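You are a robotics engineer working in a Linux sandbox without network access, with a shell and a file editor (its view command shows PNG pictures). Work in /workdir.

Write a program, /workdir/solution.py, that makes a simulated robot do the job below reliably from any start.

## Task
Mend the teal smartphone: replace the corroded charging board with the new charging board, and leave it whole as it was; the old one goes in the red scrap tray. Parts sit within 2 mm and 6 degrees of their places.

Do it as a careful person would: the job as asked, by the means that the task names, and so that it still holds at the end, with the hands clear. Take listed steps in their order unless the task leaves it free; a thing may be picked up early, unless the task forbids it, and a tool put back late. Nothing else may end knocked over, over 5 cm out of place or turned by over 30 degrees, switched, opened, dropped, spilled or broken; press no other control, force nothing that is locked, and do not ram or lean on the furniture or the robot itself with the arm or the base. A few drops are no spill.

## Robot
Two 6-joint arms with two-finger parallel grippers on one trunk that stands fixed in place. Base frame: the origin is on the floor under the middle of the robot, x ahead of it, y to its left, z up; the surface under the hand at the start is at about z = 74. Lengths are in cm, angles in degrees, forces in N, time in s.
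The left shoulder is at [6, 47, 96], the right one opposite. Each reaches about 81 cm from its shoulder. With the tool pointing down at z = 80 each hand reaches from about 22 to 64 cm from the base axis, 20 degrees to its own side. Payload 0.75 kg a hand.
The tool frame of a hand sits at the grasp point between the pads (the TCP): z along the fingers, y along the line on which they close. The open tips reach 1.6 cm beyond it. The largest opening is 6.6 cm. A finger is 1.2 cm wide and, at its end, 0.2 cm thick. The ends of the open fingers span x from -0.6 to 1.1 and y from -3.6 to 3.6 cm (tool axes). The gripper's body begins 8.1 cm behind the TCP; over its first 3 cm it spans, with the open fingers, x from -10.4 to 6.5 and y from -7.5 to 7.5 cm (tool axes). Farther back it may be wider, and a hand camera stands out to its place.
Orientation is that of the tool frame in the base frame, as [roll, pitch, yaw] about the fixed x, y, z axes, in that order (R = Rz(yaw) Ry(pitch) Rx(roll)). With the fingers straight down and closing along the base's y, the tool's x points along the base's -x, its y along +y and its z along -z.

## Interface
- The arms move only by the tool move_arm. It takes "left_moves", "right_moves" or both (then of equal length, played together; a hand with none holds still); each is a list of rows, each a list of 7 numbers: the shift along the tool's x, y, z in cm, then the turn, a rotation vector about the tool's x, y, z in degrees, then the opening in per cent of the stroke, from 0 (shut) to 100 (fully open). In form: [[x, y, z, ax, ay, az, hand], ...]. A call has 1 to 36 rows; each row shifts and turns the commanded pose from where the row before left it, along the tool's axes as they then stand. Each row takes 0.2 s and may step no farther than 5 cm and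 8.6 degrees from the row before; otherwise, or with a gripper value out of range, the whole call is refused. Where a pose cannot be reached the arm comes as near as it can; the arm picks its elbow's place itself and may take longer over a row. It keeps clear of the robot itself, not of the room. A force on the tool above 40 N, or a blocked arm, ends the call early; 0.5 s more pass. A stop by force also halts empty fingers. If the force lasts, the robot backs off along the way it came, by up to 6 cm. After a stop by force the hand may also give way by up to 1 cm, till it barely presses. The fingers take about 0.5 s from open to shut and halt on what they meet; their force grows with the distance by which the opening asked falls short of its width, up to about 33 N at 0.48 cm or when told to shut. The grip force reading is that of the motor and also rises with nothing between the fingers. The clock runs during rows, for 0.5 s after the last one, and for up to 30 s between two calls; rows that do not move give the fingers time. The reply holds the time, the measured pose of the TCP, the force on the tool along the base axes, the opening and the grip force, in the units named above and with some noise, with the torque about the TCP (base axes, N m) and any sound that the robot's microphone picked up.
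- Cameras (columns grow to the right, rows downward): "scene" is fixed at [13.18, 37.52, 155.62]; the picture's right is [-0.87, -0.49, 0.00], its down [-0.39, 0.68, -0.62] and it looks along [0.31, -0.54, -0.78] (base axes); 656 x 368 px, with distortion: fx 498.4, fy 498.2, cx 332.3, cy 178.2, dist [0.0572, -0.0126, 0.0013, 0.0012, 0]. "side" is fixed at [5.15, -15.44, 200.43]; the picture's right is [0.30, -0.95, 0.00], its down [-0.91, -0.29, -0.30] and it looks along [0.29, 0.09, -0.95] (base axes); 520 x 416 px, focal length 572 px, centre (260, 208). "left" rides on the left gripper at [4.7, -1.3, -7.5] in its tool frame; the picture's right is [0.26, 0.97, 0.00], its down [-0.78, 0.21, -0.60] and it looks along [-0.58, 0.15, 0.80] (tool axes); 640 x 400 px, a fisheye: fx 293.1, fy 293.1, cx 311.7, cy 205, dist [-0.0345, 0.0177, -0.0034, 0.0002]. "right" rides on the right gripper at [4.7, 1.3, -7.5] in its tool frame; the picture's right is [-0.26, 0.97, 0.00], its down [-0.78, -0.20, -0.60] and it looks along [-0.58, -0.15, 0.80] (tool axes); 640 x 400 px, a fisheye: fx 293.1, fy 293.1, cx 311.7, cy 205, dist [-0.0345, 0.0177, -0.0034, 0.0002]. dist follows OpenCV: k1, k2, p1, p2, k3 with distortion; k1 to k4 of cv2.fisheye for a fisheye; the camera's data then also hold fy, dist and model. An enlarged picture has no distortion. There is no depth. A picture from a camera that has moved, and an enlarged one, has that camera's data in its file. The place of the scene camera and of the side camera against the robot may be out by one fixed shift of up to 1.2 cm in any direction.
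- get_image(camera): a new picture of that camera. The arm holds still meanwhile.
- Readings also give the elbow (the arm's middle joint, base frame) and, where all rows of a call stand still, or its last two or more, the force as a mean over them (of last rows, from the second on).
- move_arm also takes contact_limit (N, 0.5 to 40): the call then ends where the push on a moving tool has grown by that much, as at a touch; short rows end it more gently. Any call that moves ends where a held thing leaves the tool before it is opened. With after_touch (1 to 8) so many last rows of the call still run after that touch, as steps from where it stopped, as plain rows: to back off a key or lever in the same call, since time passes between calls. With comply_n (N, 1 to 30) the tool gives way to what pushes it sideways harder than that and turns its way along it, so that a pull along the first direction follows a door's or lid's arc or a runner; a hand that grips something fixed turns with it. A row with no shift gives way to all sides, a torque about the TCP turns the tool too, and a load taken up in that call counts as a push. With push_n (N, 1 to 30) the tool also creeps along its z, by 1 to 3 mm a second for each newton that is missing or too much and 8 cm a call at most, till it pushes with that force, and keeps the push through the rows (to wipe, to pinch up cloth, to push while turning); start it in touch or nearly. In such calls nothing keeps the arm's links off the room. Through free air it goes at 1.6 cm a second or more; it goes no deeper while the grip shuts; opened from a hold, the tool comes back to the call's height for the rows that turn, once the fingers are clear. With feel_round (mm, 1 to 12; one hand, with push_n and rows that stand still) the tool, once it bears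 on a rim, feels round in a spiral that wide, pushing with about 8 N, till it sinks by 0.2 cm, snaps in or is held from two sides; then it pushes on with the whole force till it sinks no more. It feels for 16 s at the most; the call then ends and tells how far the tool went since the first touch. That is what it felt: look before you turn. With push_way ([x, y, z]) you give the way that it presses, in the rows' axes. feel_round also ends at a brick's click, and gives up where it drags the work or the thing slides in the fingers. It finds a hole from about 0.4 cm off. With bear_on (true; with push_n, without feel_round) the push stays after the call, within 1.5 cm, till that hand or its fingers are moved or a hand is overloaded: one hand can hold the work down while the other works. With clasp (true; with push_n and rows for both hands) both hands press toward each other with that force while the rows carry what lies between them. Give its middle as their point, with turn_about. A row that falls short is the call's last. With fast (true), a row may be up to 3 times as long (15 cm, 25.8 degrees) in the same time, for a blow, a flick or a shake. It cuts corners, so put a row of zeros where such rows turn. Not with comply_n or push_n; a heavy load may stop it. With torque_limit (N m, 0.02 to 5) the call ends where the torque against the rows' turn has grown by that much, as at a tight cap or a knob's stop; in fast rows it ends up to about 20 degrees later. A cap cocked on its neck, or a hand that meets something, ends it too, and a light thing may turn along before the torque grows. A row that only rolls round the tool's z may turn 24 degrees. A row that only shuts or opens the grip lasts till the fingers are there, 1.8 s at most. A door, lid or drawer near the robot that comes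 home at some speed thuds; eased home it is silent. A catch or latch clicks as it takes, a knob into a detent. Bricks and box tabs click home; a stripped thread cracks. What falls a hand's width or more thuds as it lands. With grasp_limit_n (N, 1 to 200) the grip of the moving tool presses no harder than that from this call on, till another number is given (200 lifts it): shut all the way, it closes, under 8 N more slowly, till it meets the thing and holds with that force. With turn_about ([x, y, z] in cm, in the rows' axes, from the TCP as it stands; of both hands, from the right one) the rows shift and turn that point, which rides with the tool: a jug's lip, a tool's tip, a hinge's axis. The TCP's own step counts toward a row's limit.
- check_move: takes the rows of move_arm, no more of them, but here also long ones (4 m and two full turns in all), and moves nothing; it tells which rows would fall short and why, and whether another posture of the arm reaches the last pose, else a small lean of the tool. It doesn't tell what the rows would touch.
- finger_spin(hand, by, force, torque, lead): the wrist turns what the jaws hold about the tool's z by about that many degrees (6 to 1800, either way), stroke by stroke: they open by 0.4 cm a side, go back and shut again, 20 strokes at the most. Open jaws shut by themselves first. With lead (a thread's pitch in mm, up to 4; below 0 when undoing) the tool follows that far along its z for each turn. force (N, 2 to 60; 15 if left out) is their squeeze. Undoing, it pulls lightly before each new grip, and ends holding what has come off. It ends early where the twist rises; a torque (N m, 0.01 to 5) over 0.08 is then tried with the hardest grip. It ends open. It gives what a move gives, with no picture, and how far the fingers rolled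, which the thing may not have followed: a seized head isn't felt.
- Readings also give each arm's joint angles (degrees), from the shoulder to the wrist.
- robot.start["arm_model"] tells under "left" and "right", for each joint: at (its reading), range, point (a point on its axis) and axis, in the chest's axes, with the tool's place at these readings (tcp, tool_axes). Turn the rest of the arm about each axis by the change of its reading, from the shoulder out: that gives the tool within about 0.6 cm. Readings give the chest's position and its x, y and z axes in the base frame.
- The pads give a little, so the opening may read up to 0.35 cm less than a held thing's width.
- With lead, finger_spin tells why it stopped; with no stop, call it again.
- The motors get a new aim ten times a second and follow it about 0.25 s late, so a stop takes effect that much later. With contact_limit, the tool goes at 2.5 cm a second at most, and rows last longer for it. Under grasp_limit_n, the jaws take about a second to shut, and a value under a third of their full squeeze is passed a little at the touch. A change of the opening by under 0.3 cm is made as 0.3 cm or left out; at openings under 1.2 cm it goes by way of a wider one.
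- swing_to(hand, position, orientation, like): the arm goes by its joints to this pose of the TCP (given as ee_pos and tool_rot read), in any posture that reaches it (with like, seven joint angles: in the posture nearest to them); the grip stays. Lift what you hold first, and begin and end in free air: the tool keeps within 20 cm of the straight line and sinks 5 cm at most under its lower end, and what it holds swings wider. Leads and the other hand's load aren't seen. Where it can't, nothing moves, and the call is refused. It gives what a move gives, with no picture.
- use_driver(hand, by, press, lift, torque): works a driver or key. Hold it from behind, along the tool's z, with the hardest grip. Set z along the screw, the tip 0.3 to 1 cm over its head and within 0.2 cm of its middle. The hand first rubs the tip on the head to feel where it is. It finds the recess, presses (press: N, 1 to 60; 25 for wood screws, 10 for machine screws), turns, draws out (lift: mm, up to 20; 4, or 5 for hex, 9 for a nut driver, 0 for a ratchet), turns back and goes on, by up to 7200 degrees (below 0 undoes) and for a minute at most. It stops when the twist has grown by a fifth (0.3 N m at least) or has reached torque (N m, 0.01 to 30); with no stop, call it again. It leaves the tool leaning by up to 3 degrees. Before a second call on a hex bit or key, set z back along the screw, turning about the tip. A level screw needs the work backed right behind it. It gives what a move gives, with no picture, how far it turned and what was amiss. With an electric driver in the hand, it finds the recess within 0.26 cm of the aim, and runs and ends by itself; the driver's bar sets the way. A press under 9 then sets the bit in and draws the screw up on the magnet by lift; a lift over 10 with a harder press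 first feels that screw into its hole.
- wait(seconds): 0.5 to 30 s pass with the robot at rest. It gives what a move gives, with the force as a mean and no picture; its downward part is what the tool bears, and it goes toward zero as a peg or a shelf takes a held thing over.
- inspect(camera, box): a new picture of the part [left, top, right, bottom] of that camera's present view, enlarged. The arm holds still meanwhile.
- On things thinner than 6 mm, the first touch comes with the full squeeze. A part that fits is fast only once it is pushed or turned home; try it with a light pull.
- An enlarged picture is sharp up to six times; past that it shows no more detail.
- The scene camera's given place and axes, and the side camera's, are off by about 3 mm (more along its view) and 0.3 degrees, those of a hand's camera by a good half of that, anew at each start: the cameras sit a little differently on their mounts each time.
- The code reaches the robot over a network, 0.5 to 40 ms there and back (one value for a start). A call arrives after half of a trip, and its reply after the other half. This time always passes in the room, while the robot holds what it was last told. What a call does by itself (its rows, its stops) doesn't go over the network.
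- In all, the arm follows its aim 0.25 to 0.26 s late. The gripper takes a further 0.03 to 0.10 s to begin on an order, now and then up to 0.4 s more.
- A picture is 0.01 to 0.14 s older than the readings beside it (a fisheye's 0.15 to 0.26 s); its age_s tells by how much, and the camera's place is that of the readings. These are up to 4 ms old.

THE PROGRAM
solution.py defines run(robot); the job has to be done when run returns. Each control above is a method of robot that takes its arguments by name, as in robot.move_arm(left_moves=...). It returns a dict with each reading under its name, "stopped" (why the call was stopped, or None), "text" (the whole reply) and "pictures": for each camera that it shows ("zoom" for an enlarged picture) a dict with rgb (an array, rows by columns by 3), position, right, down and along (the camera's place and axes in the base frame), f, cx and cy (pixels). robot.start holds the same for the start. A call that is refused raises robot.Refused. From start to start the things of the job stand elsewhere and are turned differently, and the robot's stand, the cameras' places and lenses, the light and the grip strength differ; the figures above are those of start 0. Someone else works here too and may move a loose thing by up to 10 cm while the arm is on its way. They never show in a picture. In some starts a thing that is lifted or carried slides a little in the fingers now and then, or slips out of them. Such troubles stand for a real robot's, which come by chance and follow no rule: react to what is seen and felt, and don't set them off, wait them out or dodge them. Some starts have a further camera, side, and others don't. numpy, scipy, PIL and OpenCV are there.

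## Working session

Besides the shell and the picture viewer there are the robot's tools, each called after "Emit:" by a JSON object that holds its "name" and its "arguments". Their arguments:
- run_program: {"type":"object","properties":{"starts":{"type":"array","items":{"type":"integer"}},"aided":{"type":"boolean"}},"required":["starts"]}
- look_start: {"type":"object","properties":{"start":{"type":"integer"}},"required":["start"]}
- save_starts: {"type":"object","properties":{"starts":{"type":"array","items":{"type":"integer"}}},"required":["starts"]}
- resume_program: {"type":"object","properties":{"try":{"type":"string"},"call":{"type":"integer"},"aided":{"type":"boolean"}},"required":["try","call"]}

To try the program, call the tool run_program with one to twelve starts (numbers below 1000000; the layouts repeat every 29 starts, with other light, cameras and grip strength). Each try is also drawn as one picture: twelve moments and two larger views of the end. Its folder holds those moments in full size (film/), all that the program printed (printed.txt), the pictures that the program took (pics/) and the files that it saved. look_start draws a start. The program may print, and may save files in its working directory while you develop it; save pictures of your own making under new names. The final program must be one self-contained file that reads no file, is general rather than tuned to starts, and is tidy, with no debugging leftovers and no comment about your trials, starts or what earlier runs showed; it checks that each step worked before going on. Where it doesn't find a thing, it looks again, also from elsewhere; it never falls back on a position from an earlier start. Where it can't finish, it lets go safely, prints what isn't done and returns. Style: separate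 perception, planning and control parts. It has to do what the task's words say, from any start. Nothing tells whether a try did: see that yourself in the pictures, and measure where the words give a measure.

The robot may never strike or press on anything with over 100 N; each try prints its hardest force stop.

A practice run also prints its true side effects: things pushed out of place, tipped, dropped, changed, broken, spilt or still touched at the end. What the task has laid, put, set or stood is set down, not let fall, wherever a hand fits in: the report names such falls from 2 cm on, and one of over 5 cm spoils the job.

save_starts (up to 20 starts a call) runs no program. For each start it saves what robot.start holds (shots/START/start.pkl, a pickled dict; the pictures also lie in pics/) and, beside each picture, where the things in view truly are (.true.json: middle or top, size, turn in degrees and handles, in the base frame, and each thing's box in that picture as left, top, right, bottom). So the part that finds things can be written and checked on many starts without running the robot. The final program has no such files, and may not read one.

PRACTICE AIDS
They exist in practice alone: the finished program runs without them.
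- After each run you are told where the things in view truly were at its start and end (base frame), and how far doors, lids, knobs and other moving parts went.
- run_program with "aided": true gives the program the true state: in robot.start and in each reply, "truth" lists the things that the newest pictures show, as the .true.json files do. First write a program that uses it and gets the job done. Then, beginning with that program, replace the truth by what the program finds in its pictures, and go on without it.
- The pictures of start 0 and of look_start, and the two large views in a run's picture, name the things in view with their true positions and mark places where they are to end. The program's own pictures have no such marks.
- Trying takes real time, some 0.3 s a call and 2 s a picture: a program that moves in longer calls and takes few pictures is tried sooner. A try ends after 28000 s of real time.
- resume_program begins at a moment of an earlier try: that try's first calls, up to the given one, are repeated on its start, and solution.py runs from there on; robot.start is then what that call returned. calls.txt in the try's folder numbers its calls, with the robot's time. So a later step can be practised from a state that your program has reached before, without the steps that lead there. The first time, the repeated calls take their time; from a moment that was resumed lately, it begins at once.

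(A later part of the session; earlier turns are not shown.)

Emit:
{"name": "run_program", "arguments": {"starts": [1036,1037,1038,1039,1040,1041,1042,1043,1044,1045,1046,1047]}}

```text
start 1036: the program ran to its end; ended at 814 s after 736 calls; force stops 0; side effects: none; picture: runs/082_start1036/film.png
truly, at the start (base frame, cm): new charging board middle [43.0, 8.0, 75.3], turned -90.0 degrees; smartphone frame middle [48.8, -4.5, 76.0], turned -90.0 degrees; teal back cover middle [48.8, -4.5, 76.3], turned -90.0 degrees; scrap top [53.5, 9.5, 74.4], turned -90.0 degrees; display module middle [45.5, -31.2, 75.3], turned -90.0 degrees; red scrap tray middle [53.5, 9.5, 75.1], turned -90.0 degrees; earpiece capsule middle [45.5, -37.3, 75.3], turned -90.0 degrees; round loudspeaker middle [56.0, -31.2, 75.4], turned -90.0 degrees; white torch lamp middle [45.5, -42.0, 75.4], turned -90.0 degrees
truly, at the end (base frame, cm): new charging board middle [43.8, -4.6, 75.9], turned -90.0 degrees; white battery middle [47.9, -4.6, 76.0], turned -90.0 degrees; square loudspeaker middle [43.8, -3.0, 76.2], turned -90.0 degrees; charging coil middle [48.0, -4.5, 76.2], turned -90.0 degrees; smartphone frame middle [48.8, -4.5, 75.9], turned -90.0 degrees; amber link cable middle [47.8, -5.3, 75.9], turned -90.0 degrees; connector guard middle [43.8, -5.1, 76.4], turned -90.0 degrees; teal back cover middle [48.8, -4.5, 76.3], turned -90.0 degrees; corroded charging board middle [52.5, 10.8, 74.6], turned -89.0 degrees; scrap top [53.5, 9.5, 74.4], turned -90.0 degrees; earpiece capsule middle [45.5, -37.3, 75.3], turned -90.0 degrees; white torch lamp middle [45.5, -42.0, 75.4], turned -90.0 degrees; display module middle [45.5, -31.2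, 75.3], turned -90.0 degrees; rubber keypad middle [45.5, -48.0, 75.4], turned -90.0 degrees; round loudspeaker middle [56.0, -31.2, 75.4], turned -90.0 degrees; grey chassis middle [58.0, -39.0, 75.7], turned -90.0 degrees
Trying again: the link cable is not where it was.
Trying again: the charging coil did not drop into its seat.
The new charging board is in, the phone is closed, and the old board lies in the scrap tray.

start 1037: the program ran to its end; ended at 740 s after 662 calls; force stops 0; side effects: none; picture: runs/082_start1037/film.png
truly, at the start (base frame, cm): new charging board middle [43.0, 3.0, 75.3], turned -90.0 degrees; smartphone frame middle [48.8, -9.5, 76.0], turned -90.0 degrees; teal back cover middle [48.8, -9.5, 76.3], turned -90.0 degrees; scrap top [52.6, 2.9, 74.4], turned -56.0 degrees; red scrap tray middle [52.6, 2.9, 75.1], turned -56.0 degrees; display module middle [45.5, -36.2, 75.3], turned -90.0 degrees; earpiece capsule middle [45.5, -42.3, 75.3], turned -90.0 degrees; round loudspeaker middle [56.0, -36.2, 75.4], turned -90.0 degrees
truly, at the end (base frame, cm): new charging board middle [43.8, -9.5, 75.9], turned -90.0 degrees; smartphone frame middle [48.8, -9.5, 76.0], turned -90.0 degrees; teal back cover middle [48.8, -9.5, 76.3], turned -90.0 degrees; corroded charging board middle [52.8, 3.4, 74.6], turned -30.0 degrees; scrap top [52.7, 3.0, 74.4], turned -56.0 degrees; display module middle [45.5, -36.2, 75.3], turned -90.0 degrees; earpiece capsule middle [45.5, -42.3, 75.3], turned -90.0 degrees; white torch lamp middle [45.5, -47.0, 75.4], turned -90.0 degrees; rubber keypad middle [45.5, -53.0, 75.4], turned -90.0 degrees; round loudspeaker middle [56.0, -36.2, 75.4], turned -90.0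 degrees; grey chassis middle [58.0, -44.0, 75.7], turned -90.0 degrees; front housing middle [58.0, -53.0, 75.6], turned -90.0 degrees; red scrap tray middle [52.7, 3.0, 75.1], turned -56.0 degrees
Trying again: the loudspeaker did not drop into its seat.
The new charging board is in, the phone is closed, and the old board lies in the scrap tray.

start 1038: the program ran to its end; ended at 748 s after 663 calls; force stops 0; side effects: none; picture: runs/082_start1038/film.png
truly, at the start (base frame, cm): new charging board middle [38.0, 8.0, 75.3], turned -90.0 degrees; smartphone frame middle [43.8, -4.5, 76.0], turned -90.0 degrees; teal back cover middle [43.8, -4.5, 76.3], turned -90.0 degrees; scrap top [47.9, 8.3, 74.4], turned 152.0 degrees; red scrap tray middle [47.9, 8.3, 75.1], turned 152.0 degrees; display module middle [40.5, -31.2, 75.3], turned -90.0 degrees; smartphone leaflet middle [70.6, -7.5, 87.3], turned -98.0 degrees; earpiece capsule middle [40.5, -37.3, 75.3], turned -90.0 degrees
truly, at the end (base frame, cm): new charging board middle [38.8, -4.5, 75.9], turned -90.0 degrees; white battery middle [42.9, -4.5, 76.0], turned -90.0 degrees; square loudspeaker middle [38.8, -3.0, 76.2], turned -90.0 degrees; charging coil middle [43.0, -4.6, 76.2], turned -90.0 degrees; smartphone frame middle [43.8, -4.5, 76.0], turned -90.0 degrees; amber link cable middle [42.8, -5.3, 75.9], turned -90.0 degrees; connector guard middle [38.8, -5.1, 76.4], turned -90.0 degrees; teal back cover middle [43.8, -4.5, 76.3], turned -90.0 degrees; corroded charging board middle [47.7, 9.3, 74.6], turned -121.0 degrees; scrap top [47.9, 8.3, 74.4], turned 152.0 degrees; earpiece capsule middle [40.5, -37.3, 75.3], turned -90.0 degrees; white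 torch lamp middle [40.5, -42.0, 75.4], turned -90.0 degrees; display module middle [40.5, -31.2, 75.3], turned -90.0 degrees; rubber keypad middle [40.5, -48.0, 75.4], turned -90.0 degrees; round loudspeaker middle [51.0, -31.2, 75.4], turned -90.0 degrees; grey chassis middle [53.0, -39.0, 75.7], turned -90.0 degrees
The new charging board is in, the phone is closed, and the old board lies in the scrap tray.

start 1039: the program ran to its end; ended at 718 s after 640 calls; force stops 0; side effects: none; picture: runs/082_start1039/film.png
truly, at the start (base frame, cm): new charging board middle [38.0, 13.0, 75.3], turned -90.0 degrees; smartphone frame middle [43.8, 0.5, 76.0], turned -90.0 degrees; teal back cover middle [43.8, 0.5, 76.3], turned -90.0 degrees; scrap top [48.5, 14.5, 74.4], turned -90.0 degrees; red scrap tray middle [48.5, 14.5, 75.1], turned -90.0 degrees; display module middle [40.5, -26.2, 75.3], turned -90.0 degrees; earpiece capsule middle [40.5, -32.3, 75.3], turned -90.0 degrees; round loudspeaker middle [51.0, -26.2, 75.4], turned -90.0 degrees; white torch lamp middle [40.5, -37.0, 75.4], turned -90.0 degrees; grey chassis middle [53.0, -34.0, 75.7], turned -90.0 degrees; smartphone leaflet middle [71.2, -3.5, 87.3], turned -84.0 degrees; rubber keypad middle [40.5, -43.0, 75.4], turned -90.0 degrees
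truly, at the end (base frame, cm): new charging board middle [38.8, 0.5, 75.9], turned -90.0 degrees; white battery middle [42.9, 0.5, 76.0], turned -90.0 degrees; square loudspeaker middle [38.8, 2.1, 76.2], turned -91.0 degrees; charging coil middle [43.0, 0.5, 76.2], turned -90.0 degrees; smartphone frame middle [43.8, 0.5, 76.0], turned -90.0 degrees; amber link cable middle [42.8, -0.3, 75.9], turned -91.0 degrees; connector guard middle [38.8, -0.1, 76.4], turned -90.0 degrees; teal back cover middle [43.8, 0.5, 76.3], turned -90.0 degrees; corroded charging board middle [48.6, 14.4, 74.6], turned -90.0 degrees; scrap top [48.5, 14.5, 74.4], turned -90.0 degrees; white torch lamp middle [40.5, -37.0, 75.4], turned -90.0 degrees; rubber keypad middle [40.5, -43.0, 75.4], turned -90.0 degrees; earpiece capsule middle [40.5, -32.3, 75.3], turned -90.0 degrees; display module middle [40.5, -26.2, 75.3], turned -90.0 degrees; grey chassis middle [53.0, -34.0, 75.7], turned -90.0 degrees; front housing middle [53.0, -43.0, 75.6], turned -90.0 degrees
The new charging board is in, the phone is closed, and the old board lies in the scrap tray.

start 1040: the program ran to its end; ended at 773 s after 680 calls; force stops 0; side effects: none; picture: runs/082_start1040/film.png
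truly, at the start (base frame, cm): new charging board middle [43.0, 8.0, 75.3], turned -90.0 degrees; smartphone frame middle [48.8, -4.5, 76.0], turned -90.0 degrees; teal back cover middle [48.8, -4.5, 76.3], turned -90.0 degrees; scrap top [53.5, 9.5, 74.4], turned -90.0 degrees; red scrap tray middle [53.5, 9.5, 75.1], turned -90.0 degrees; display module middle [45.5, -31.2, 75.3], turned -90.0 degrees; earpiece capsule middle [45.5, -37.3, 75.3], turned -90.0 degrees; round loudspeaker middle [56.0, -31.2, 75.4], turned -90.0 degrees; white torch lamp middle [45.5, -42.0, 75.4], turned -90.0 degrees
truly, at the end (base frame, cm): new charging board middle [43.8, -4.5, 75.9], turned -90.0 degrees; white battery middle [47.9, -4.5, 76.0], turned -90.0 degrees; charging coil middle [48.0, -4.5, 76.2], turned -90.0 degrees; smartphone frame middle [48.8, -4.5, 75.9], turned -90.0 degrees; amber link cable middle [47.8, -5.3, 75.9], turned -90.0 degrees; teal back cover middle [48.8, -4.5, 76.3], turned -90.0 degrees; corroded charging board middle [52.3, 11.6, 74.6], turned -90.0 degrees; scrap top [53.5, 9.5, 74.4], turned -90.0 degrees; earpiece capsule middle [45.5, -37.3, 75.3], turned -90.0 degrees; white torch lamp middle [45.5, -42.0, 75.4], turned -90.0 degrees; display module middle [45.5, -31.2, 75.3], turned -90.0 degrees; rubber keypad middle [45.5, -48.0, 75.4], turned -90.0 degrees; round loudspeaker middle [56.0, -31.2, 75.4], turned -90.0 degrees; grey chassis middle [58.0, -39.0, 75.7], turned -90.0 degrees; front housing middle [58.0, -48.0, 75.6], turned -90.0 degrees; red scrap tray middle [53.5, 9.5, 75.1], turned -90.0 degrees
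Trying again: the new board is not where it was.
The new charging board is in, the phone is closed, and the old board lies in the scrap tray.

start 1041: the program ran to its end; ended at 956 s after 828 calls; force stops 0; side effects: none; picture: runs/082_start1041/film.png
truly, at the start (base frame, cm): new charging board middle [38.0, 8.0, 75.3], turned -90.0 degrees; smartphone frame middle [43.8, -4.5, 76.0], turned -90.0 degrees; teal back cover middle [43.8, -4.5, 76.3], turned -90.0 degrees; scrap top [48.5, 9.5, 74.4], turned -90.0 degrees; red scrap tray middle [48.5, 9.5, 75.1], turned -90.0 degrees; display module middle [40.5, -31.2, 75.3], turned -90.0 degrees; round loudspeaker middle [51.0, -31.2, 75.4], turned -90.0 degrees; earpiece capsule middle [40.5, -37.3, 75.3], turned -90.0 degrees; smartphone leaflet middle [67.2, -4.7, 87.3], turned -92.0 degrees; white torch lamp middle [40.5, -42.0, 75.4], turned -90.0 degrees; grey chassis middle [53.0, -39.0, 75.7], turned -90.0 degrees
truly, at the end (base frame, cm): new charging board middle [38.8, -4.5, 75.9], turned -90.0 degrees; white battery middle [42.9, -4.5, 76.0], turned -90.0 degrees; square loudspeaker middle [38.8, -3.0, 76.2], turned -89.0 degrees; charging coil middle [43.0, -4.4, 76.2], turned -90.0 degrees; smartphone frame middle [43.8, -4.5, 76.0], turned -90.0 degrees; amber link cable middle [42.8, -5.3, 75.9], turned -90.0 degrees; connector guard middle [38.8, -5.1, 76.4], turned -90.0 degrees; teal back cover middle [43.8, -4.5, 76.3], turned -90.0 degrees; corroded charging board middle [48.7, 9.5, 74.6], turned -120.0 degrees; scrap top [48.5, 9.5, 74.4], turned -90.0 degrees; earpiece capsule middle [40.5, -37.3, 75.3], turned -90.0 degrees; white torch lamp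 middle [40.5, -42.0, 75.4], turned -90.0 degrees; display module middle [40.5, -31.2, 75.3], turned -90.0 degrees; rubber keypad middle [40.5, -48.0, 75.4], turned -90.0 degrees; round loudspeaker middle [51.0, -31.2, 75.4], turned -90.0 degrees; grey chassis middle [53.0, -39.0, 75.7], turned -90.0 degrees
Trying again: the charging coil did not drop into its seat.
Trying again: the charging coil did not drop into its seat.
Trying again: the fingers did not close well on the charging coil.
The new charging board is in, the phone is closed, and the old board lies in the scrap tray.

start 1042: the program ran to its end; ended at 815 s after 720 calls; force stops 0; side effects: none; picture: runs/082_start1042/film.png
truly, at the start (base frame, cm): new charging board middle [43.0, 8.0, 75.3], turned -90.0 degrees; smartphone frame middle [48.8, -4.5, 76.0], turned -90.0 degrees; teal back cover middle [48.8, -4.5, 76.3], turned -90.0 degrees; scrap top [53.5, 9.5, 74.4], turned -90.0 degrees; red scrap tray middle [53.5, 9.5, 75.1], turned -90.0 degrees; display module middle [45.5, -31.2, 75.3], turned -90.0 degrees; earpiece capsule middle [45.5, -37.3, 75.3], turned -90.0 degrees; round loudspeaker middle [56.0, -31.2, 75.4], turned -90.0 degrees; white torch lamp middle [45.5, -42.0, 75.4], turned -90.0 degrees; grey chassis middle [58.0, -39.0, 75.7], turned -90.0 degrees
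truly, at the end (base frame, cm): new charging board middle [43.8, -4.5, 75.9], turned -90.0 degrees; white battery middle [47.9, -4.5, 76.0], turned -91.0 degrees; square loudspeaker middle [43.8, -3.0, 76.2], turned -90.0 degrees; charging coil middle [48.0, -4.5, 76.2], turned -90.0 degrees; smartphone frame middle [48.8, -4.5, 76.0], turned -90.0 degrees; amber link cable middle [47.8, -5.3, 75.9], turned -90.0 degrees; teal back cover middle [48.8, -4.5, 76.3], turned -90.0 degrees; corroded charging board middle [54.5, 11.5, 74.6], turned -120.0 degrees; scrap top [53.5, 9.5, 74.4], turned -90.0 degrees; earpiece capsule middle [45.5, -37.3, 75.3], turned -90.0 degrees; white torch lamp middle [45.5, -42.0, 75.4], turned -90.0 degrees; display module middle [45.5, -31.2, 75.3], turned -90.0 degrees; rubber keypad middle [45.5, -48.0, 75.4], turned -90.0 degrees; round loudspeaker middle [56.0, -31.2, 75.4], turned -90.0 degrees; grey chassis middle [58.0, -39.0, 75.7], turned -90.0 degrees; front housing middle [58.0, -48.0, 75.6], turned -90.0 degrees
Trying again: the link cable did not drop into its seat.
Trying again: the right arm stopped in row 6 (right hand): the held thing left the tool; the commanded pose is now the measured one.
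The new charging board is in, the phone is closed, and the old board lies in the scrap tray.

start 1043: the program ran to its end; ended at 763 s after 656 calls; force stops 1, the hardest at 40 N; side effects: none; picture: runs/082_start1043/film.png
truly, at the start (base frame, cm): new charging board middle [38.0, 8.0, 75.3], turned -90.0 degrees; smartphone frame middle [43.8, -4.5, 76.0], turned -90.0 degrees; teal back cover middle [43.8, -4.5, 76.3], turned -90.0 degrees; scrap top [49.6, 5.0, 74.4], turned -179.0 degrees; display module middle [40.5, -31.2, 75.3], turned -90.0 degrees; earpiece capsule middle [40.5, -37.3, 75.3], turned -90.0 degrees; red scrap tray middle [49.6, 5.0, 75.1], turned -179.0 degrees; round loudspeaker middle [51.0, -31.2, 75.4], turned -90.0 degrees; white torch lamp middle [40.5, -42.0, 75.4], turned -90.0 degrees; grey chassis middle [53.0, -39.0, 75.7], turned -90.0 degrees; rubber keypad middle [40.5, -48.0, 75.4], turned -90.0 degrees; smartphone leaflet middle [72.6, -7.3, 87.3], turned -80.0 degrees; front housing middle [53.0, -48.0, 75.6], turned -90.0 degrees
truly, at the end (base frame, cm): new charging board middle [38.8, -4.5, 75.9], turned -90.0 degrees; white battery middle [42.9, -4.5, 76.0], turned -90.0 degrees; square loudspeaker middle [38.8, -2.9, 76.2], turned -90.0 degrees; charging coil middle [43.0, -4.5, 76.2], turned -90.0 degrees; smartphone frame middle [43.8, -4.5, 76.0], turned -90.0 degrees; amber link cable middle [42.8, -5.3, 75.9], turned -90.0 degrees; connector guard middle [38.8, -5.1, 76.4], turned -90.0 degrees; teal back cover middle [43.8, -4.5, 76.3], turned -90.0 degrees; corroded charging board middle [49.5, 4.9, 74.6], turned -150.0 degrees; scrap top [49.6, 5.0, 74.4], turned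 -179.0 degrees; earpiece capsule middle [40.5, -37.3, 75.3], turned -90.0 degrees; white torch lamp middle [40.5, -42.0, 75.4], turned -90.0 degrees; display module middle [40.5, -31.2, 75.3], turned -90.0 degrees; rubber keypad middle [40.5, -48.0, 75.4], turned -90.0 degrees; grey chassis middle [53.0, -39.0, 75.7], turned -90.0 degrees; round loudspeaker middle [51.0, -31.2, 75.4], turned -90.0 degrees
Trying again: the right arm stopped in row 1 (right hand): the force on the tool passed its limit at 40 N (the readings are from after the stop); the commanded pose is now the measured one.
The new charging board is in, the phone is closed, and the old board lies in the scrap tray.

start 1044: the program ran to its end; ended at 774 s after 685 calls; force stops 0; side effects: none; picture: runs/082_start1044/film.png
truly, at the start (base frame, cm): new charging board middle [43.0, 8.0, 75.3], turned -90.0 degrees; smartphone frame middle [48.8, -4.5, 76.0], turned -90.0 degrees; teal back cover middle [48.8, -4.5, 76.3], turned -90.0 degrees; scrap top [34.6, -7.0, 74.4], turned -84.0 degrees; red scrap tray middle [34.6, -7.0, 75.1], turned -84.0 degrees; display module middle [45.5, -31.2, 75.3], turned -90.0 degrees; earpiece capsule middle [45.5, -37.3, 75.3], turned -90.0 degrees; round loudspeaker middle [56.0, -31.2, 75.4], turned -90.0 degrees; white torch lamp middle [45.5, -42.0, 75.4], turned -90.0 degrees
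truly, at the end (base frame, cm): new charging board middle [43.8, -4.5, 75.9], turned -90.0 degrees; white battery middle [47.9, -4.5, 76.0], turned -90.0 degrees; square loudspeaker middle [43.8, -3.0, 76.2], turned -90.0 degrees; smartphone frame middle [48.8, -4.5, 76.0], turned -90.0 degrees; connector guard middle [43.8, -5.1, 76.4], turned -90.0 degrees; teal back cover middle [48.8, -4.5, 76.3], turned -90.0 degrees; corroded charging board middle [34.5, -7.1, 74.6], turned -90.0 degrees; scrap top [34.6, -7.0, 74.4], turned -84.0 degrees; earpiece capsule middle [45.5, -37.3, 75.3], turned -90.0 degrees; white torch lamp middle [45.5, -42.0, 75.4], turned -90.0 degrees; display module middle [45.5, -31.2, 75.3], turned -90.0 degrees; rubber keypad middle [45.5, -48.0, 75.4], turned -90.0 degrees; round loudspeaker middle [56.0, -31.2, 75.4], turned -90.0 degrees; grey chassis middle [58.0, -39.0, 75.7], turned -90.0 degrees; front housing middle [58.0, -48.0, 75.6], turned -90.0 degrees; red scrap tray middle [34.6, -7.0, 75.1], turned -84.0 degrees
Trying again: the loudspeaker is not where it was.
The new charging board is in, the phone is closed, and the old board lies in the scrap tray.

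start 1045: the program ran to its end; ended at 662 s after 584 calls; force stops 0; side effects: none; picture: runs/082_start1045/film.png
truly, at the start (base frame, cm): new charging board middle [38.0, 18.0, 75.3], turned -90.0 degrees; smartphone frame middle [43.8, 5.5, 76.0], turned -90.0 degrees; teal back cover middle [43.8, 5.5, 76.3], turned -90.0 degrees; scrap top [48.5, 19.5, 74.4], turned -90.0 degrees; red scrap tray middle [48.5, 19.5, 75.1], turned -90.0 degrees; display module middle [40.5, -21.2, 75.3], turned -90.0 degrees; earpiece capsule middle [40.5, -27.3, 75.3], turned -90.0 degrees; round loudspeaker middle [51.0, -21.2, 75.4], turned -90.0 degrees; white torch lamp middle [40.5, -32.0, 75.4], turned -90.0 degrees; smartphone leaflet middle [71.0, 5.8, 87.3], turned -89.0 degrees; grey chassis middle [53.0, -29.0, 75.7], turned -90.0 degrees; rubber keypad middle [40.5, -38.0, 75.4], turned -90.0 degrees
truly, at the end (base frame, cm): new charging board middle [38.8, 5.5, 75.9], turned -90.0 degrees; white battery middle [42.9, 5.5, 76.0], turned -90.0 degrees; square loudspeaker middle [38.8, 7.0, 76.2], turned -90.0 degrees; charging coil middle [43.0, 5.5, 76.2], turned -90.0 degrees; smartphone frame middle [43.8, 5.5, 76.0], turned -90.0 degrees; amber link cable middle [42.8, 4.7, 75.9], turned -90.0 degrees; connector guard middle [38.8, 5.0, 76.4], turned -90.0 degrees; teal back cover middle [43.8, 5.5, 76.3], turned -90.0 degrees; corroded charging board middle [48.2, 19.6, 74.6], turned -90.0 degrees; scrap top [48.5, 19.5, 74.4], turned -90.0 degrees; rubber keypad middle [40.5, -38.0, 75.4], turned -90.0 degrees; white torch lamp middle [40.5, -32.0, 75.4], turned -90.0 degrees; earpiece capsule middle [40.5, -27.3,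 75.3], turned -90.0 degrees; display module middle [40.5, -21.2, 75.3], turned -90.0 degrees; front housing middle [53.0, -38.0, 75.6], turned -90.0 degrees; grey chassis middle [53.0, -29.0, 75.7], turned -90.0 degrees
The new charging board is in, the phone is closed, and the old board lies in the scrap tray.

start 1046: the program ran to its end; ended at 724 s after 607 calls; force stops 1, the hardest at 40 N; side effects: none; picture: runs/082_start1046/film.png
truly, at the start (base frame, cm): new charging board middle [38.0, 13.0, 75.3], turned -90.0 degrees; smartphone frame middle [43.8, 0.5, 76.0], turned -90.0 degrees; teal back cover middle [43.8, 0.5, 76.3], turned -90.0 degrees; scrap top [48.5, 14.5, 74.4], turned -90.0 degrees; display module middle [40.5, -26.2, 75.3], turned -90.0 degrees; round loudspeaker middle [51.0, -26.2, 75.4], turned -90.0 degrees; red scrap tray middle [48.5, 14.5, 75.1], turned -90.0 degrees; earpiece capsule middle [40.5, -32.3, 75.3], turned -90.0 degrees; white torch lamp middle [40.5, -37.0, 75.4], turned -90.0 degrees; grey chassis middle [53.0, -34.0, 75.7], turned -90.0 degrees; rubber keypad middle [40.5, -43.0, 75.4], turned -90.0 degrees; smartphone leaflet middle [72.2, -1.3, 87.3], turned -91.0 degrees; front housing middle [53.0, -43.0, 75.6], turned -90.0 degrees
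truly, at the end (base frame, cm): new charging board middle [38.8, 0.5, 75.9], turned -90.0 degrees; white battery middle [42.9, 0.5, 76.0], turned -90.0 degrees; charging coil middle [43.0, 0.5, 76.2], turned -90.0 degrees; smartphone frame middle [43.8, 0.5, 76.0], turned -90.0 degrees; teal back cover middle [43.8, 0.5, 76.3], turned -90.0 degrees; corroded charging board middle [48.4, 14.5, 74.6], turned -90.0 degrees; scrap top [48.5, 14.5, 74.4], turned -90.0 degrees; white torch lamp middle [40.5, -37.0, 75.4], turned -90.0 degrees; earpiece capsule middle [40.5, -32.3, 75.3], turned -90.0 degrees; rubber keypad middle [40.5, -43.0, 75.4], turned -90.0 degrees; display module middle [40.5, -26.2, 75.3], turned -90.0 degrees; grey chassis middle [53.0, -34.0, 75.7], turned -90.0 degrees; round loudspeaker middle [51.0, -26.2, 75.4], turned -90.0 degrees; front housing middle [53.0, -43.0, 75.6], turned -90.0 degrees; red scrap tray middle [48.5, 14.5, 75.1], turned -90.0 degrees; green main board middle [53.0, -63.0, 75.3], turned -90.0 degrees
Trying again: the fingers did not close well on the battery.
Trying again: the left arm stopped in row 4 (left hand): the force on the tool passed its limit at 40 N (the readings are from after the stop); the commanded pose is now the measured one.
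Trying again: the charging coil is not where it was.
The new charging board is in, the phone is closed, and the old board lies in the scrap tray.

start 1047: the program ran to its end; ended at 682 s after 586 calls; force stops 0; side effects: none; picture: runs/082_start1047/film.png
truly, at the start (base frame, cm): new charging board middle [43.0, 3.0, 75.3], turned -90.0 degrees; smartphone frame middle [48.8, -9.5, 76.0], turned -90.0 degrees; teal back cover middle [48.8, -9.5, 76.3], turned -90.0 degrees; scrap top [53.5, 4.5, 74.4], turned -90.0 degrees; red scrap tray middle [53.5, 4.5, 75.1], turned -90.0 degrees; display module middle [45.5, -36.2, 75.3], turned -90.0 degrees; earpiece capsule middle [45.5, -42.3, 75.3], turned -90.0 degrees; round loudspeaker middle [56.0, -36.2, 75.4], turned -90.0 degrees
truly, at the end (base frame, cm): new charging board middle [43.8, -9.5, 75.9], turned -90.0 degrees; white battery middle [47.9, -9.5, 76.0], turned -90.0 degrees; square loudspeaker middle [43.8, -7.9, 76.2], turned -90.0 degrees; charging coil middle [48.0, -9.5, 76.2], turned -90.0 degrees; smartphone frame middle [48.8, -9.5, 76.0], turned -90.0 degrees; amber link cable middle [47.8, -10.3, 75.9], turned -90.0 degrees; connector guard middle [43.8, -10.1, 76.4], turned -90.0 degrees; teal back cover middle [48.8, -9.5, 76.3], turned -90.0 degrees; corroded charging board middle [54.9, 6.5, 74.6], turned -120.0 degrees; scrap top [53.5, 4.5, 74.4], turned -90.0 degrees; display module middle [45.5, -36.2, 75.3], turned -90.0 degrees; earpiece capsule middle [45.5, -42.3, 75.3], turned -90.0 degrees; white torch lamp middle [45.5, -47.0, 75.4], turned -90.0 degrees; rubber keypad middle [45.5, -53.0, 75.4], turned -90.0 degrees; round loudspeaker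 middle [56.0, -36.2, 75.4], turned -90.0 degrees; grey chassis middle [58.0, -44.0, 75.7], turned -90.0 degrees
The new charging board is in, the phone is closed, and the old board lies in the scrap tray.
```

```bash
cd /workdir; cat tools/inside.py | head -50; python3 tools/inside.py 082; for s in 1043 1046; do echo == $s; cat runs/082_start$s/printed.txt; grep -n -i "force on the tool\|stop" runs/082_start$s/calls.txt | head; done; head -5 runs/082_start1043/calls.txt
```

```text
"""inside.py RUN : the last picture of the open phone in each try"""
import sys,glob,os,cv2,numpy as np
tiles=[]
for d in sorted(glob.glob('/workdir/runs/'+sys.argv[1]+'_*')):
    fs=sorted(glob.glob(d+'/pics/*.png'),key=lambda f:int(os.path.basename(f).split('_')[0]))
    got=[]
    for f in fs[::-1]:
        im=cv2.imread(f);h=cv2.cvtColor(im,cv2.COLOR_BGR2HSV)
        teal=((h[...,0]>75)&(h[...,0]<98)&(h[...,1]>90)).mean();orange=((h[...,0]>5)&(h[...,0]<18)&(h[...,1]>150)).mean()
        if teal<0.04 and orange>0.12: got.append(im)
        if len(got)==2: break
    t=cv2.resize(got[-1],(400,400),interpolation=cv2.INTER_AREA);cv2.putText(t,d.split('start')[-1],(5,25),0,.8,(0,255,255),2);tiles.append(t)
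while len(tiles)%4: tiles.append(0*tiles[0])
cv2.imwrite('/workdir/view/a.png',np.vstack([np.hstack(tiles[i:i+4]) for i in range(0,len(tiles),4)]))
== 1043
Trying again: the right arm stopped in row 1 (right hand): the force on the tool passed its limit at 40 N (the readings are from after the stop); the commanded pose is now the measured one.
The new charging board is in, the phone is closed, and the old board lies in the scrap tray.
== 1046
Trying again: the fingers did not close well on the battery.
Trying again: the left arm stopped in row 4 (left hand): the force on the tool passed its limit at 40 N (the readings are from after the stop); the commanded pose is now the measured one.
Trying again: the charging coil is not where it was.
The new charging board is in, the phone is closed, and the old board lies in the scrap tray.
1 2.0 s move_arm
2 4.3 s move_arm
3 4.3 s get_image
4 4.4 s get_image
5 4.4 s get_image
```

View /workdir/view/a.png

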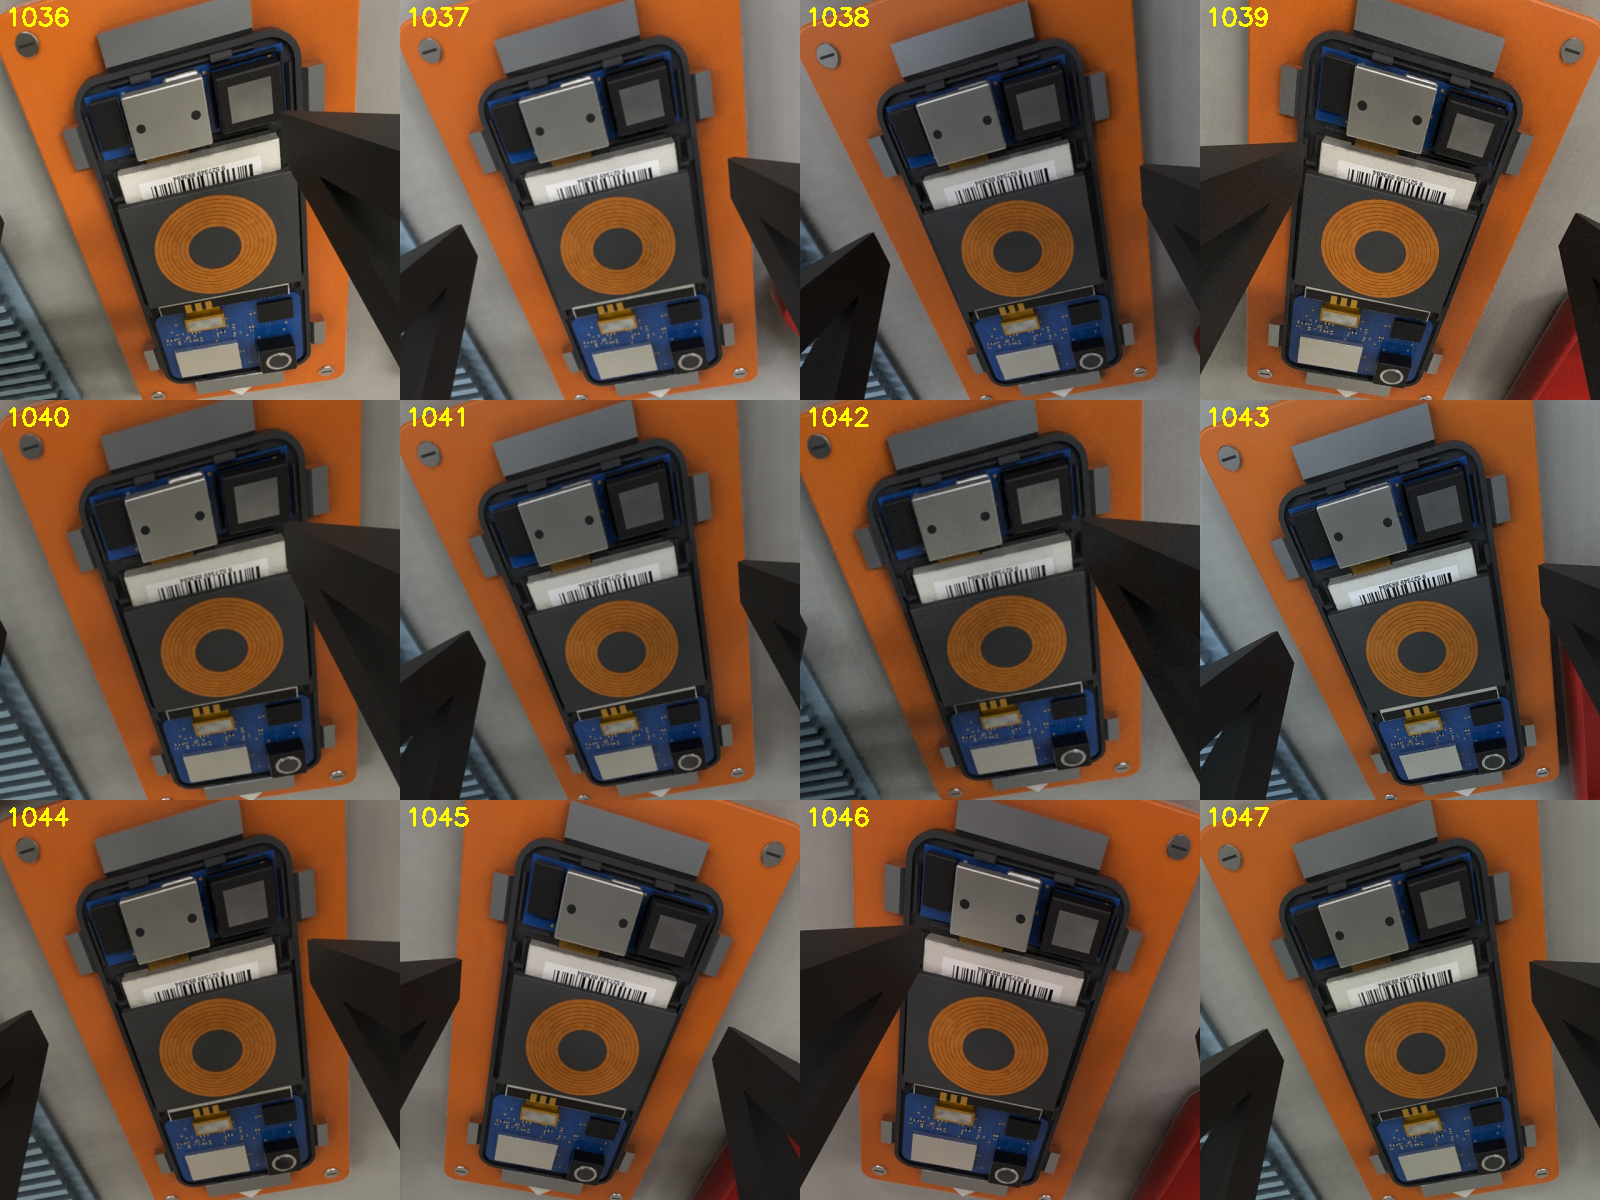

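```bash
cd /workdir; ls runs/082_start1043 runs/082_start1043/film; awk '{print NF}' runs/082_start1043/calls.txt | sort | uniq -c; awk 'NF>4' runs/082_start1043/calls.txt | head -20; awk 'NF>4' runs/082_start1046/calls.txt | head; ls runs/082_start1043/pics | head -8; cat runs/082_start1043/pics/$(ls runs/082_start1043/pics | grep json | sed -n 20p)
```

```text
runs/082_start1043:
calls.txt
film
film.png
pics
printed.txt
solution.py

runs/082_start1043/film:
00_0s.png
01_51s.png
02_86s.png
03_109s.png
04_152s.png
05_188s.png
06_260s.png
07_321s.png
08_444s.png
09_554s.png
10_719s.png
11_763s.png
    656 4
000_left.json
000_left.png
000_right.json
000_right.png
000_scene.json
000_scene.png
000_side.json
000_side.png
{"position": [38.02, -3.41, 85.55], "right": [0.2382, 0.9712, 0.0059], "down": [0.7283, -0.1826, 0.6605], "along": [0.6425, -0.153, -0.7509], "f": 468.9, "cx": 380.8, "cy": 480.9, "age_s": 0.175}
```

```bash
cd /workdir; grep -n "^def \|^class \|^    def " solution.py | sed -n 60,260p
```

```text
626:def in_sight(camera, scene, points):
634:def meeting_point(sights):
641:def holder_is_empty(view, scene):
649:def sight_holder(view, slack):
664:def find_holder(pictures):
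687:class Thing:
694:    def __init__(self, name, body, place=None, two_sided=False):
700:    def tumbled(self):
704:    def pose(self):
708:    def middle(self):
712:    def wide(self):
717:    def over_holder(self):
720:    def corners(self, margin=0.0):
724:    def base(self):
727:    def move(self, motion):
734:class Grip:
740:    def __init__(self, point, yaw, width, leans=LEANS, last_lean=None):
744:    def hold(self, lean):
749:    def cover(self, play, lean=0, heights=(0.0,)):
757:class Part(Thing):
766:    def __init__(self, name, body, height, grips, play, hover, presses=(), sole=None, step=0.0, squeeze=200, sides=2,
776:    def grips(self):
780:    def hold(self):
784:    def misses(self):
788:    def start_afresh(self):
794:def shapes(things):
798:def triangulate(part, sightings):
812:def tumbled_grips(body):
825:def tumbled_places(body, eye, point):
836:class Bench:
839:    def __init__(self):
866:    def things(self):
871:    def phone(self):
874:    def seat(self, part):
878:    def known(self):
881:    def held_by(self, hand):
884:    def besides(self, things):
891:    def loose(self, movers):
896:    def surroundings(self, hand, movers=()):
902:    def match(self, hand, view, movers, *leeway):
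906:    def anchor(self, hand, view, reach):
932:    def measure(self, hand, view, thing, reach, twist, rise, tilt, close_up=False):
949:    def resembles(self, hand, view, thing, motion=np.eye(4)):
952:    def sight(self, hand, views, thing, level=0.0):
957:    def review(self, hand, view):
967:    def trace(self, hand, view):
975:    def ground(self, points, thing):
983:    def at_rest(self, thing, place):
995:    def behind(self, view, thing, place):
1001:    def guesses(self, hand, view, thing, middle, radius):
1030:    def rate(self, hand, view, thing, place, slack=1.0):
1049:    def doubt(self, view, thing, place, scene):
1063:    def identify(self, hand, view, thing, guesses):
1068:    def close_up(self, hand, view, thing, place):
1082:class Chain:
1087:    def __init__(self, start, side):
1098:    def forward(self, joints):
1108:    def solve(self, tool, joints):
1117:    def posture(self, tool):
1127:    def stretch(self, tool):
1131:    def room(self, tool):
1138:def miss(goal, now):
1143:class Arm:
1151:    def __init__(self, robot, side):
1157:    def note(self, reply):
1168:    def send(self, aims, rest=0, **options):
1190:    def lead(self, joints, way):
1195:    def follow(self, path, rest=0, learn=0.5, **options):
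1202:    def line(self, goal, pace):
1216:    def stand_aside(self, inward=0.0):
1221:    def near(self, goal, point):
1240:def attitude(yaw=0.0, lean=0.0):
1245:def raised(place, height):
1249:class Hand:
1252:    def __init__(self, arm, holder):
1260:    def tip(self):
1265:    def camera(self):
1269:    def lowest(self):
1273:    def fingers(self):
1276:    def tool_for(self, tip):
1279:    def correct(self, motion):
1285:    def distance(self, point):
1289:    def stretch(self, tip):
1298:    def look(self, points=None, least=110):
1308:    def calibrate(self):
1315:    def check(self):
1319:    def grip(self, opening, squeeze=200):
1324:    def go(self, tip, pace=3.0, **options):
1328:    def rise(self, height, pace=1.0, **options):
1331:    def travel(self, tip, floor):
1342:    def step(self, tip, point=(0, 0, 0), **options):
1348:    def touch(self):
1360:    def slide(self, shift):
1366:    def ease(self):
1376:    def relax(self):
1384:    def bear(self, force):
1393:    def settle(self, tip, points, across, upright, tries=4):
1404:def overreach(hand, tip):
1409:def easiest_lean(hand, tips, leans=LEANS):
1421:def lean_for(hand, grip, places, leans=LEANS):
1425:def openings(bench, part, grip):
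1442:def grip_plan(bench, part, hands, takers, goals):
1457:def drag_plan(bench, space, part, hands):
1475:def vantage(hand, point, height, rotation=attitude()):
1488:def side_views(hand, point):
1490:    def station(yaw):
1493:    def effort(yaw):
1502:def lookouts(hands, space, near, height, stances):
1504:    def inset(spots):
1531:def grid_over(outline):
1538:def sidelong(hand, part, tip, outline, space):
1555:def footprint(part, place, margin):
1562:def on_bench(part, spot, yaw, level=BENCH):
1566:class FreeSpace:
1571:    def __init__(self):
1577:    def add(self, view):
1581:    def inset(self, points):
1585:    def block(self, points):
1590:    def paint(self, mask, outline, origin, value):
1593:    def without(self, part, things):
1603:    def clutter(self, free, points):
1608:    def find(self, part, things, reachers, near, margin):
1637:def tray_plan(tray, part, hands):
1660:class Handling:
1663:    def __init__(self, robot):
1669:    def cruise(self, part=None):
1678:    def retire(self, hand):
1684:    def use(self, hand):
1693:    def orient(self, hand):
1718:    def search(self, thing):
1753:    def phone_view(self, hand, point=None):
1762:    def watch(self, hand, part, reach):
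1783:    def spot_is_clear(self, hand, part, place, tilt):
1800:    def pick(self, part, hand, grip, lean, play):
1831:    def free(self, part, snaps):
1851:    def lift(self, part):
1859:    def drag(self, part, hand, tip, shift):
1875:    def grips(self, hand, part):
1878:    def check_grip(self, part):
1882:    def adjust_grip(self, hand, part):
1888:    def grip_error(self, hand, part):
1893:    def approach(self, hand, part, height, upright):
1898:    def reach_in(self, hand, part):
1907:    def stand_by(self, hand, part, play):
1942:    def let_go(self, hand, part, play):
1946:    def tip_for(self, part, place, tilt=0.0):
1952:    def set_down(self, part, place, slack, tilt=0.0):
1972:    def tip_over(self, part, place, tilt):
1987:    def misfit(self, part):
1992:    def check_slide(self, part):
2002:    def find_in_fingers(self, part, view, reaches):
2012:    def seat(self, part):
2036:    def locate(self, hand, part):
2050:    def is_seated(self, hand, part, slack):
2060:    def press(self, hand, part, point):
2078:class Repair(Handling):
2083:    def steps(self):
2091:    def overview(self):
2103:    def survey(self):
2122:    def reserve_spots(self):
2130:    def reserve(self, part, reachers):
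2140:    def spot_for(self, part, reachers):
2148:    def park(self, part, others=()):
2166:    def find(self, part):
2182:    def pinpoint(self, part):
2189:    def take(self, part, takers, goals):
2202:    def bring(self, part, takers, goals):
2215:    def take_out(self, part):
2222:    def open_phone(self, cover):
2238:    def scrap(self, part):
2263:    def install(self, part):
2289:    def tend_frame(self):
2298:    def attempt(self, step, *arguments):
2310:    def recover(self):
2327:    def finish(self):
2337:    def unload(self):
2353:def run(robot):
```

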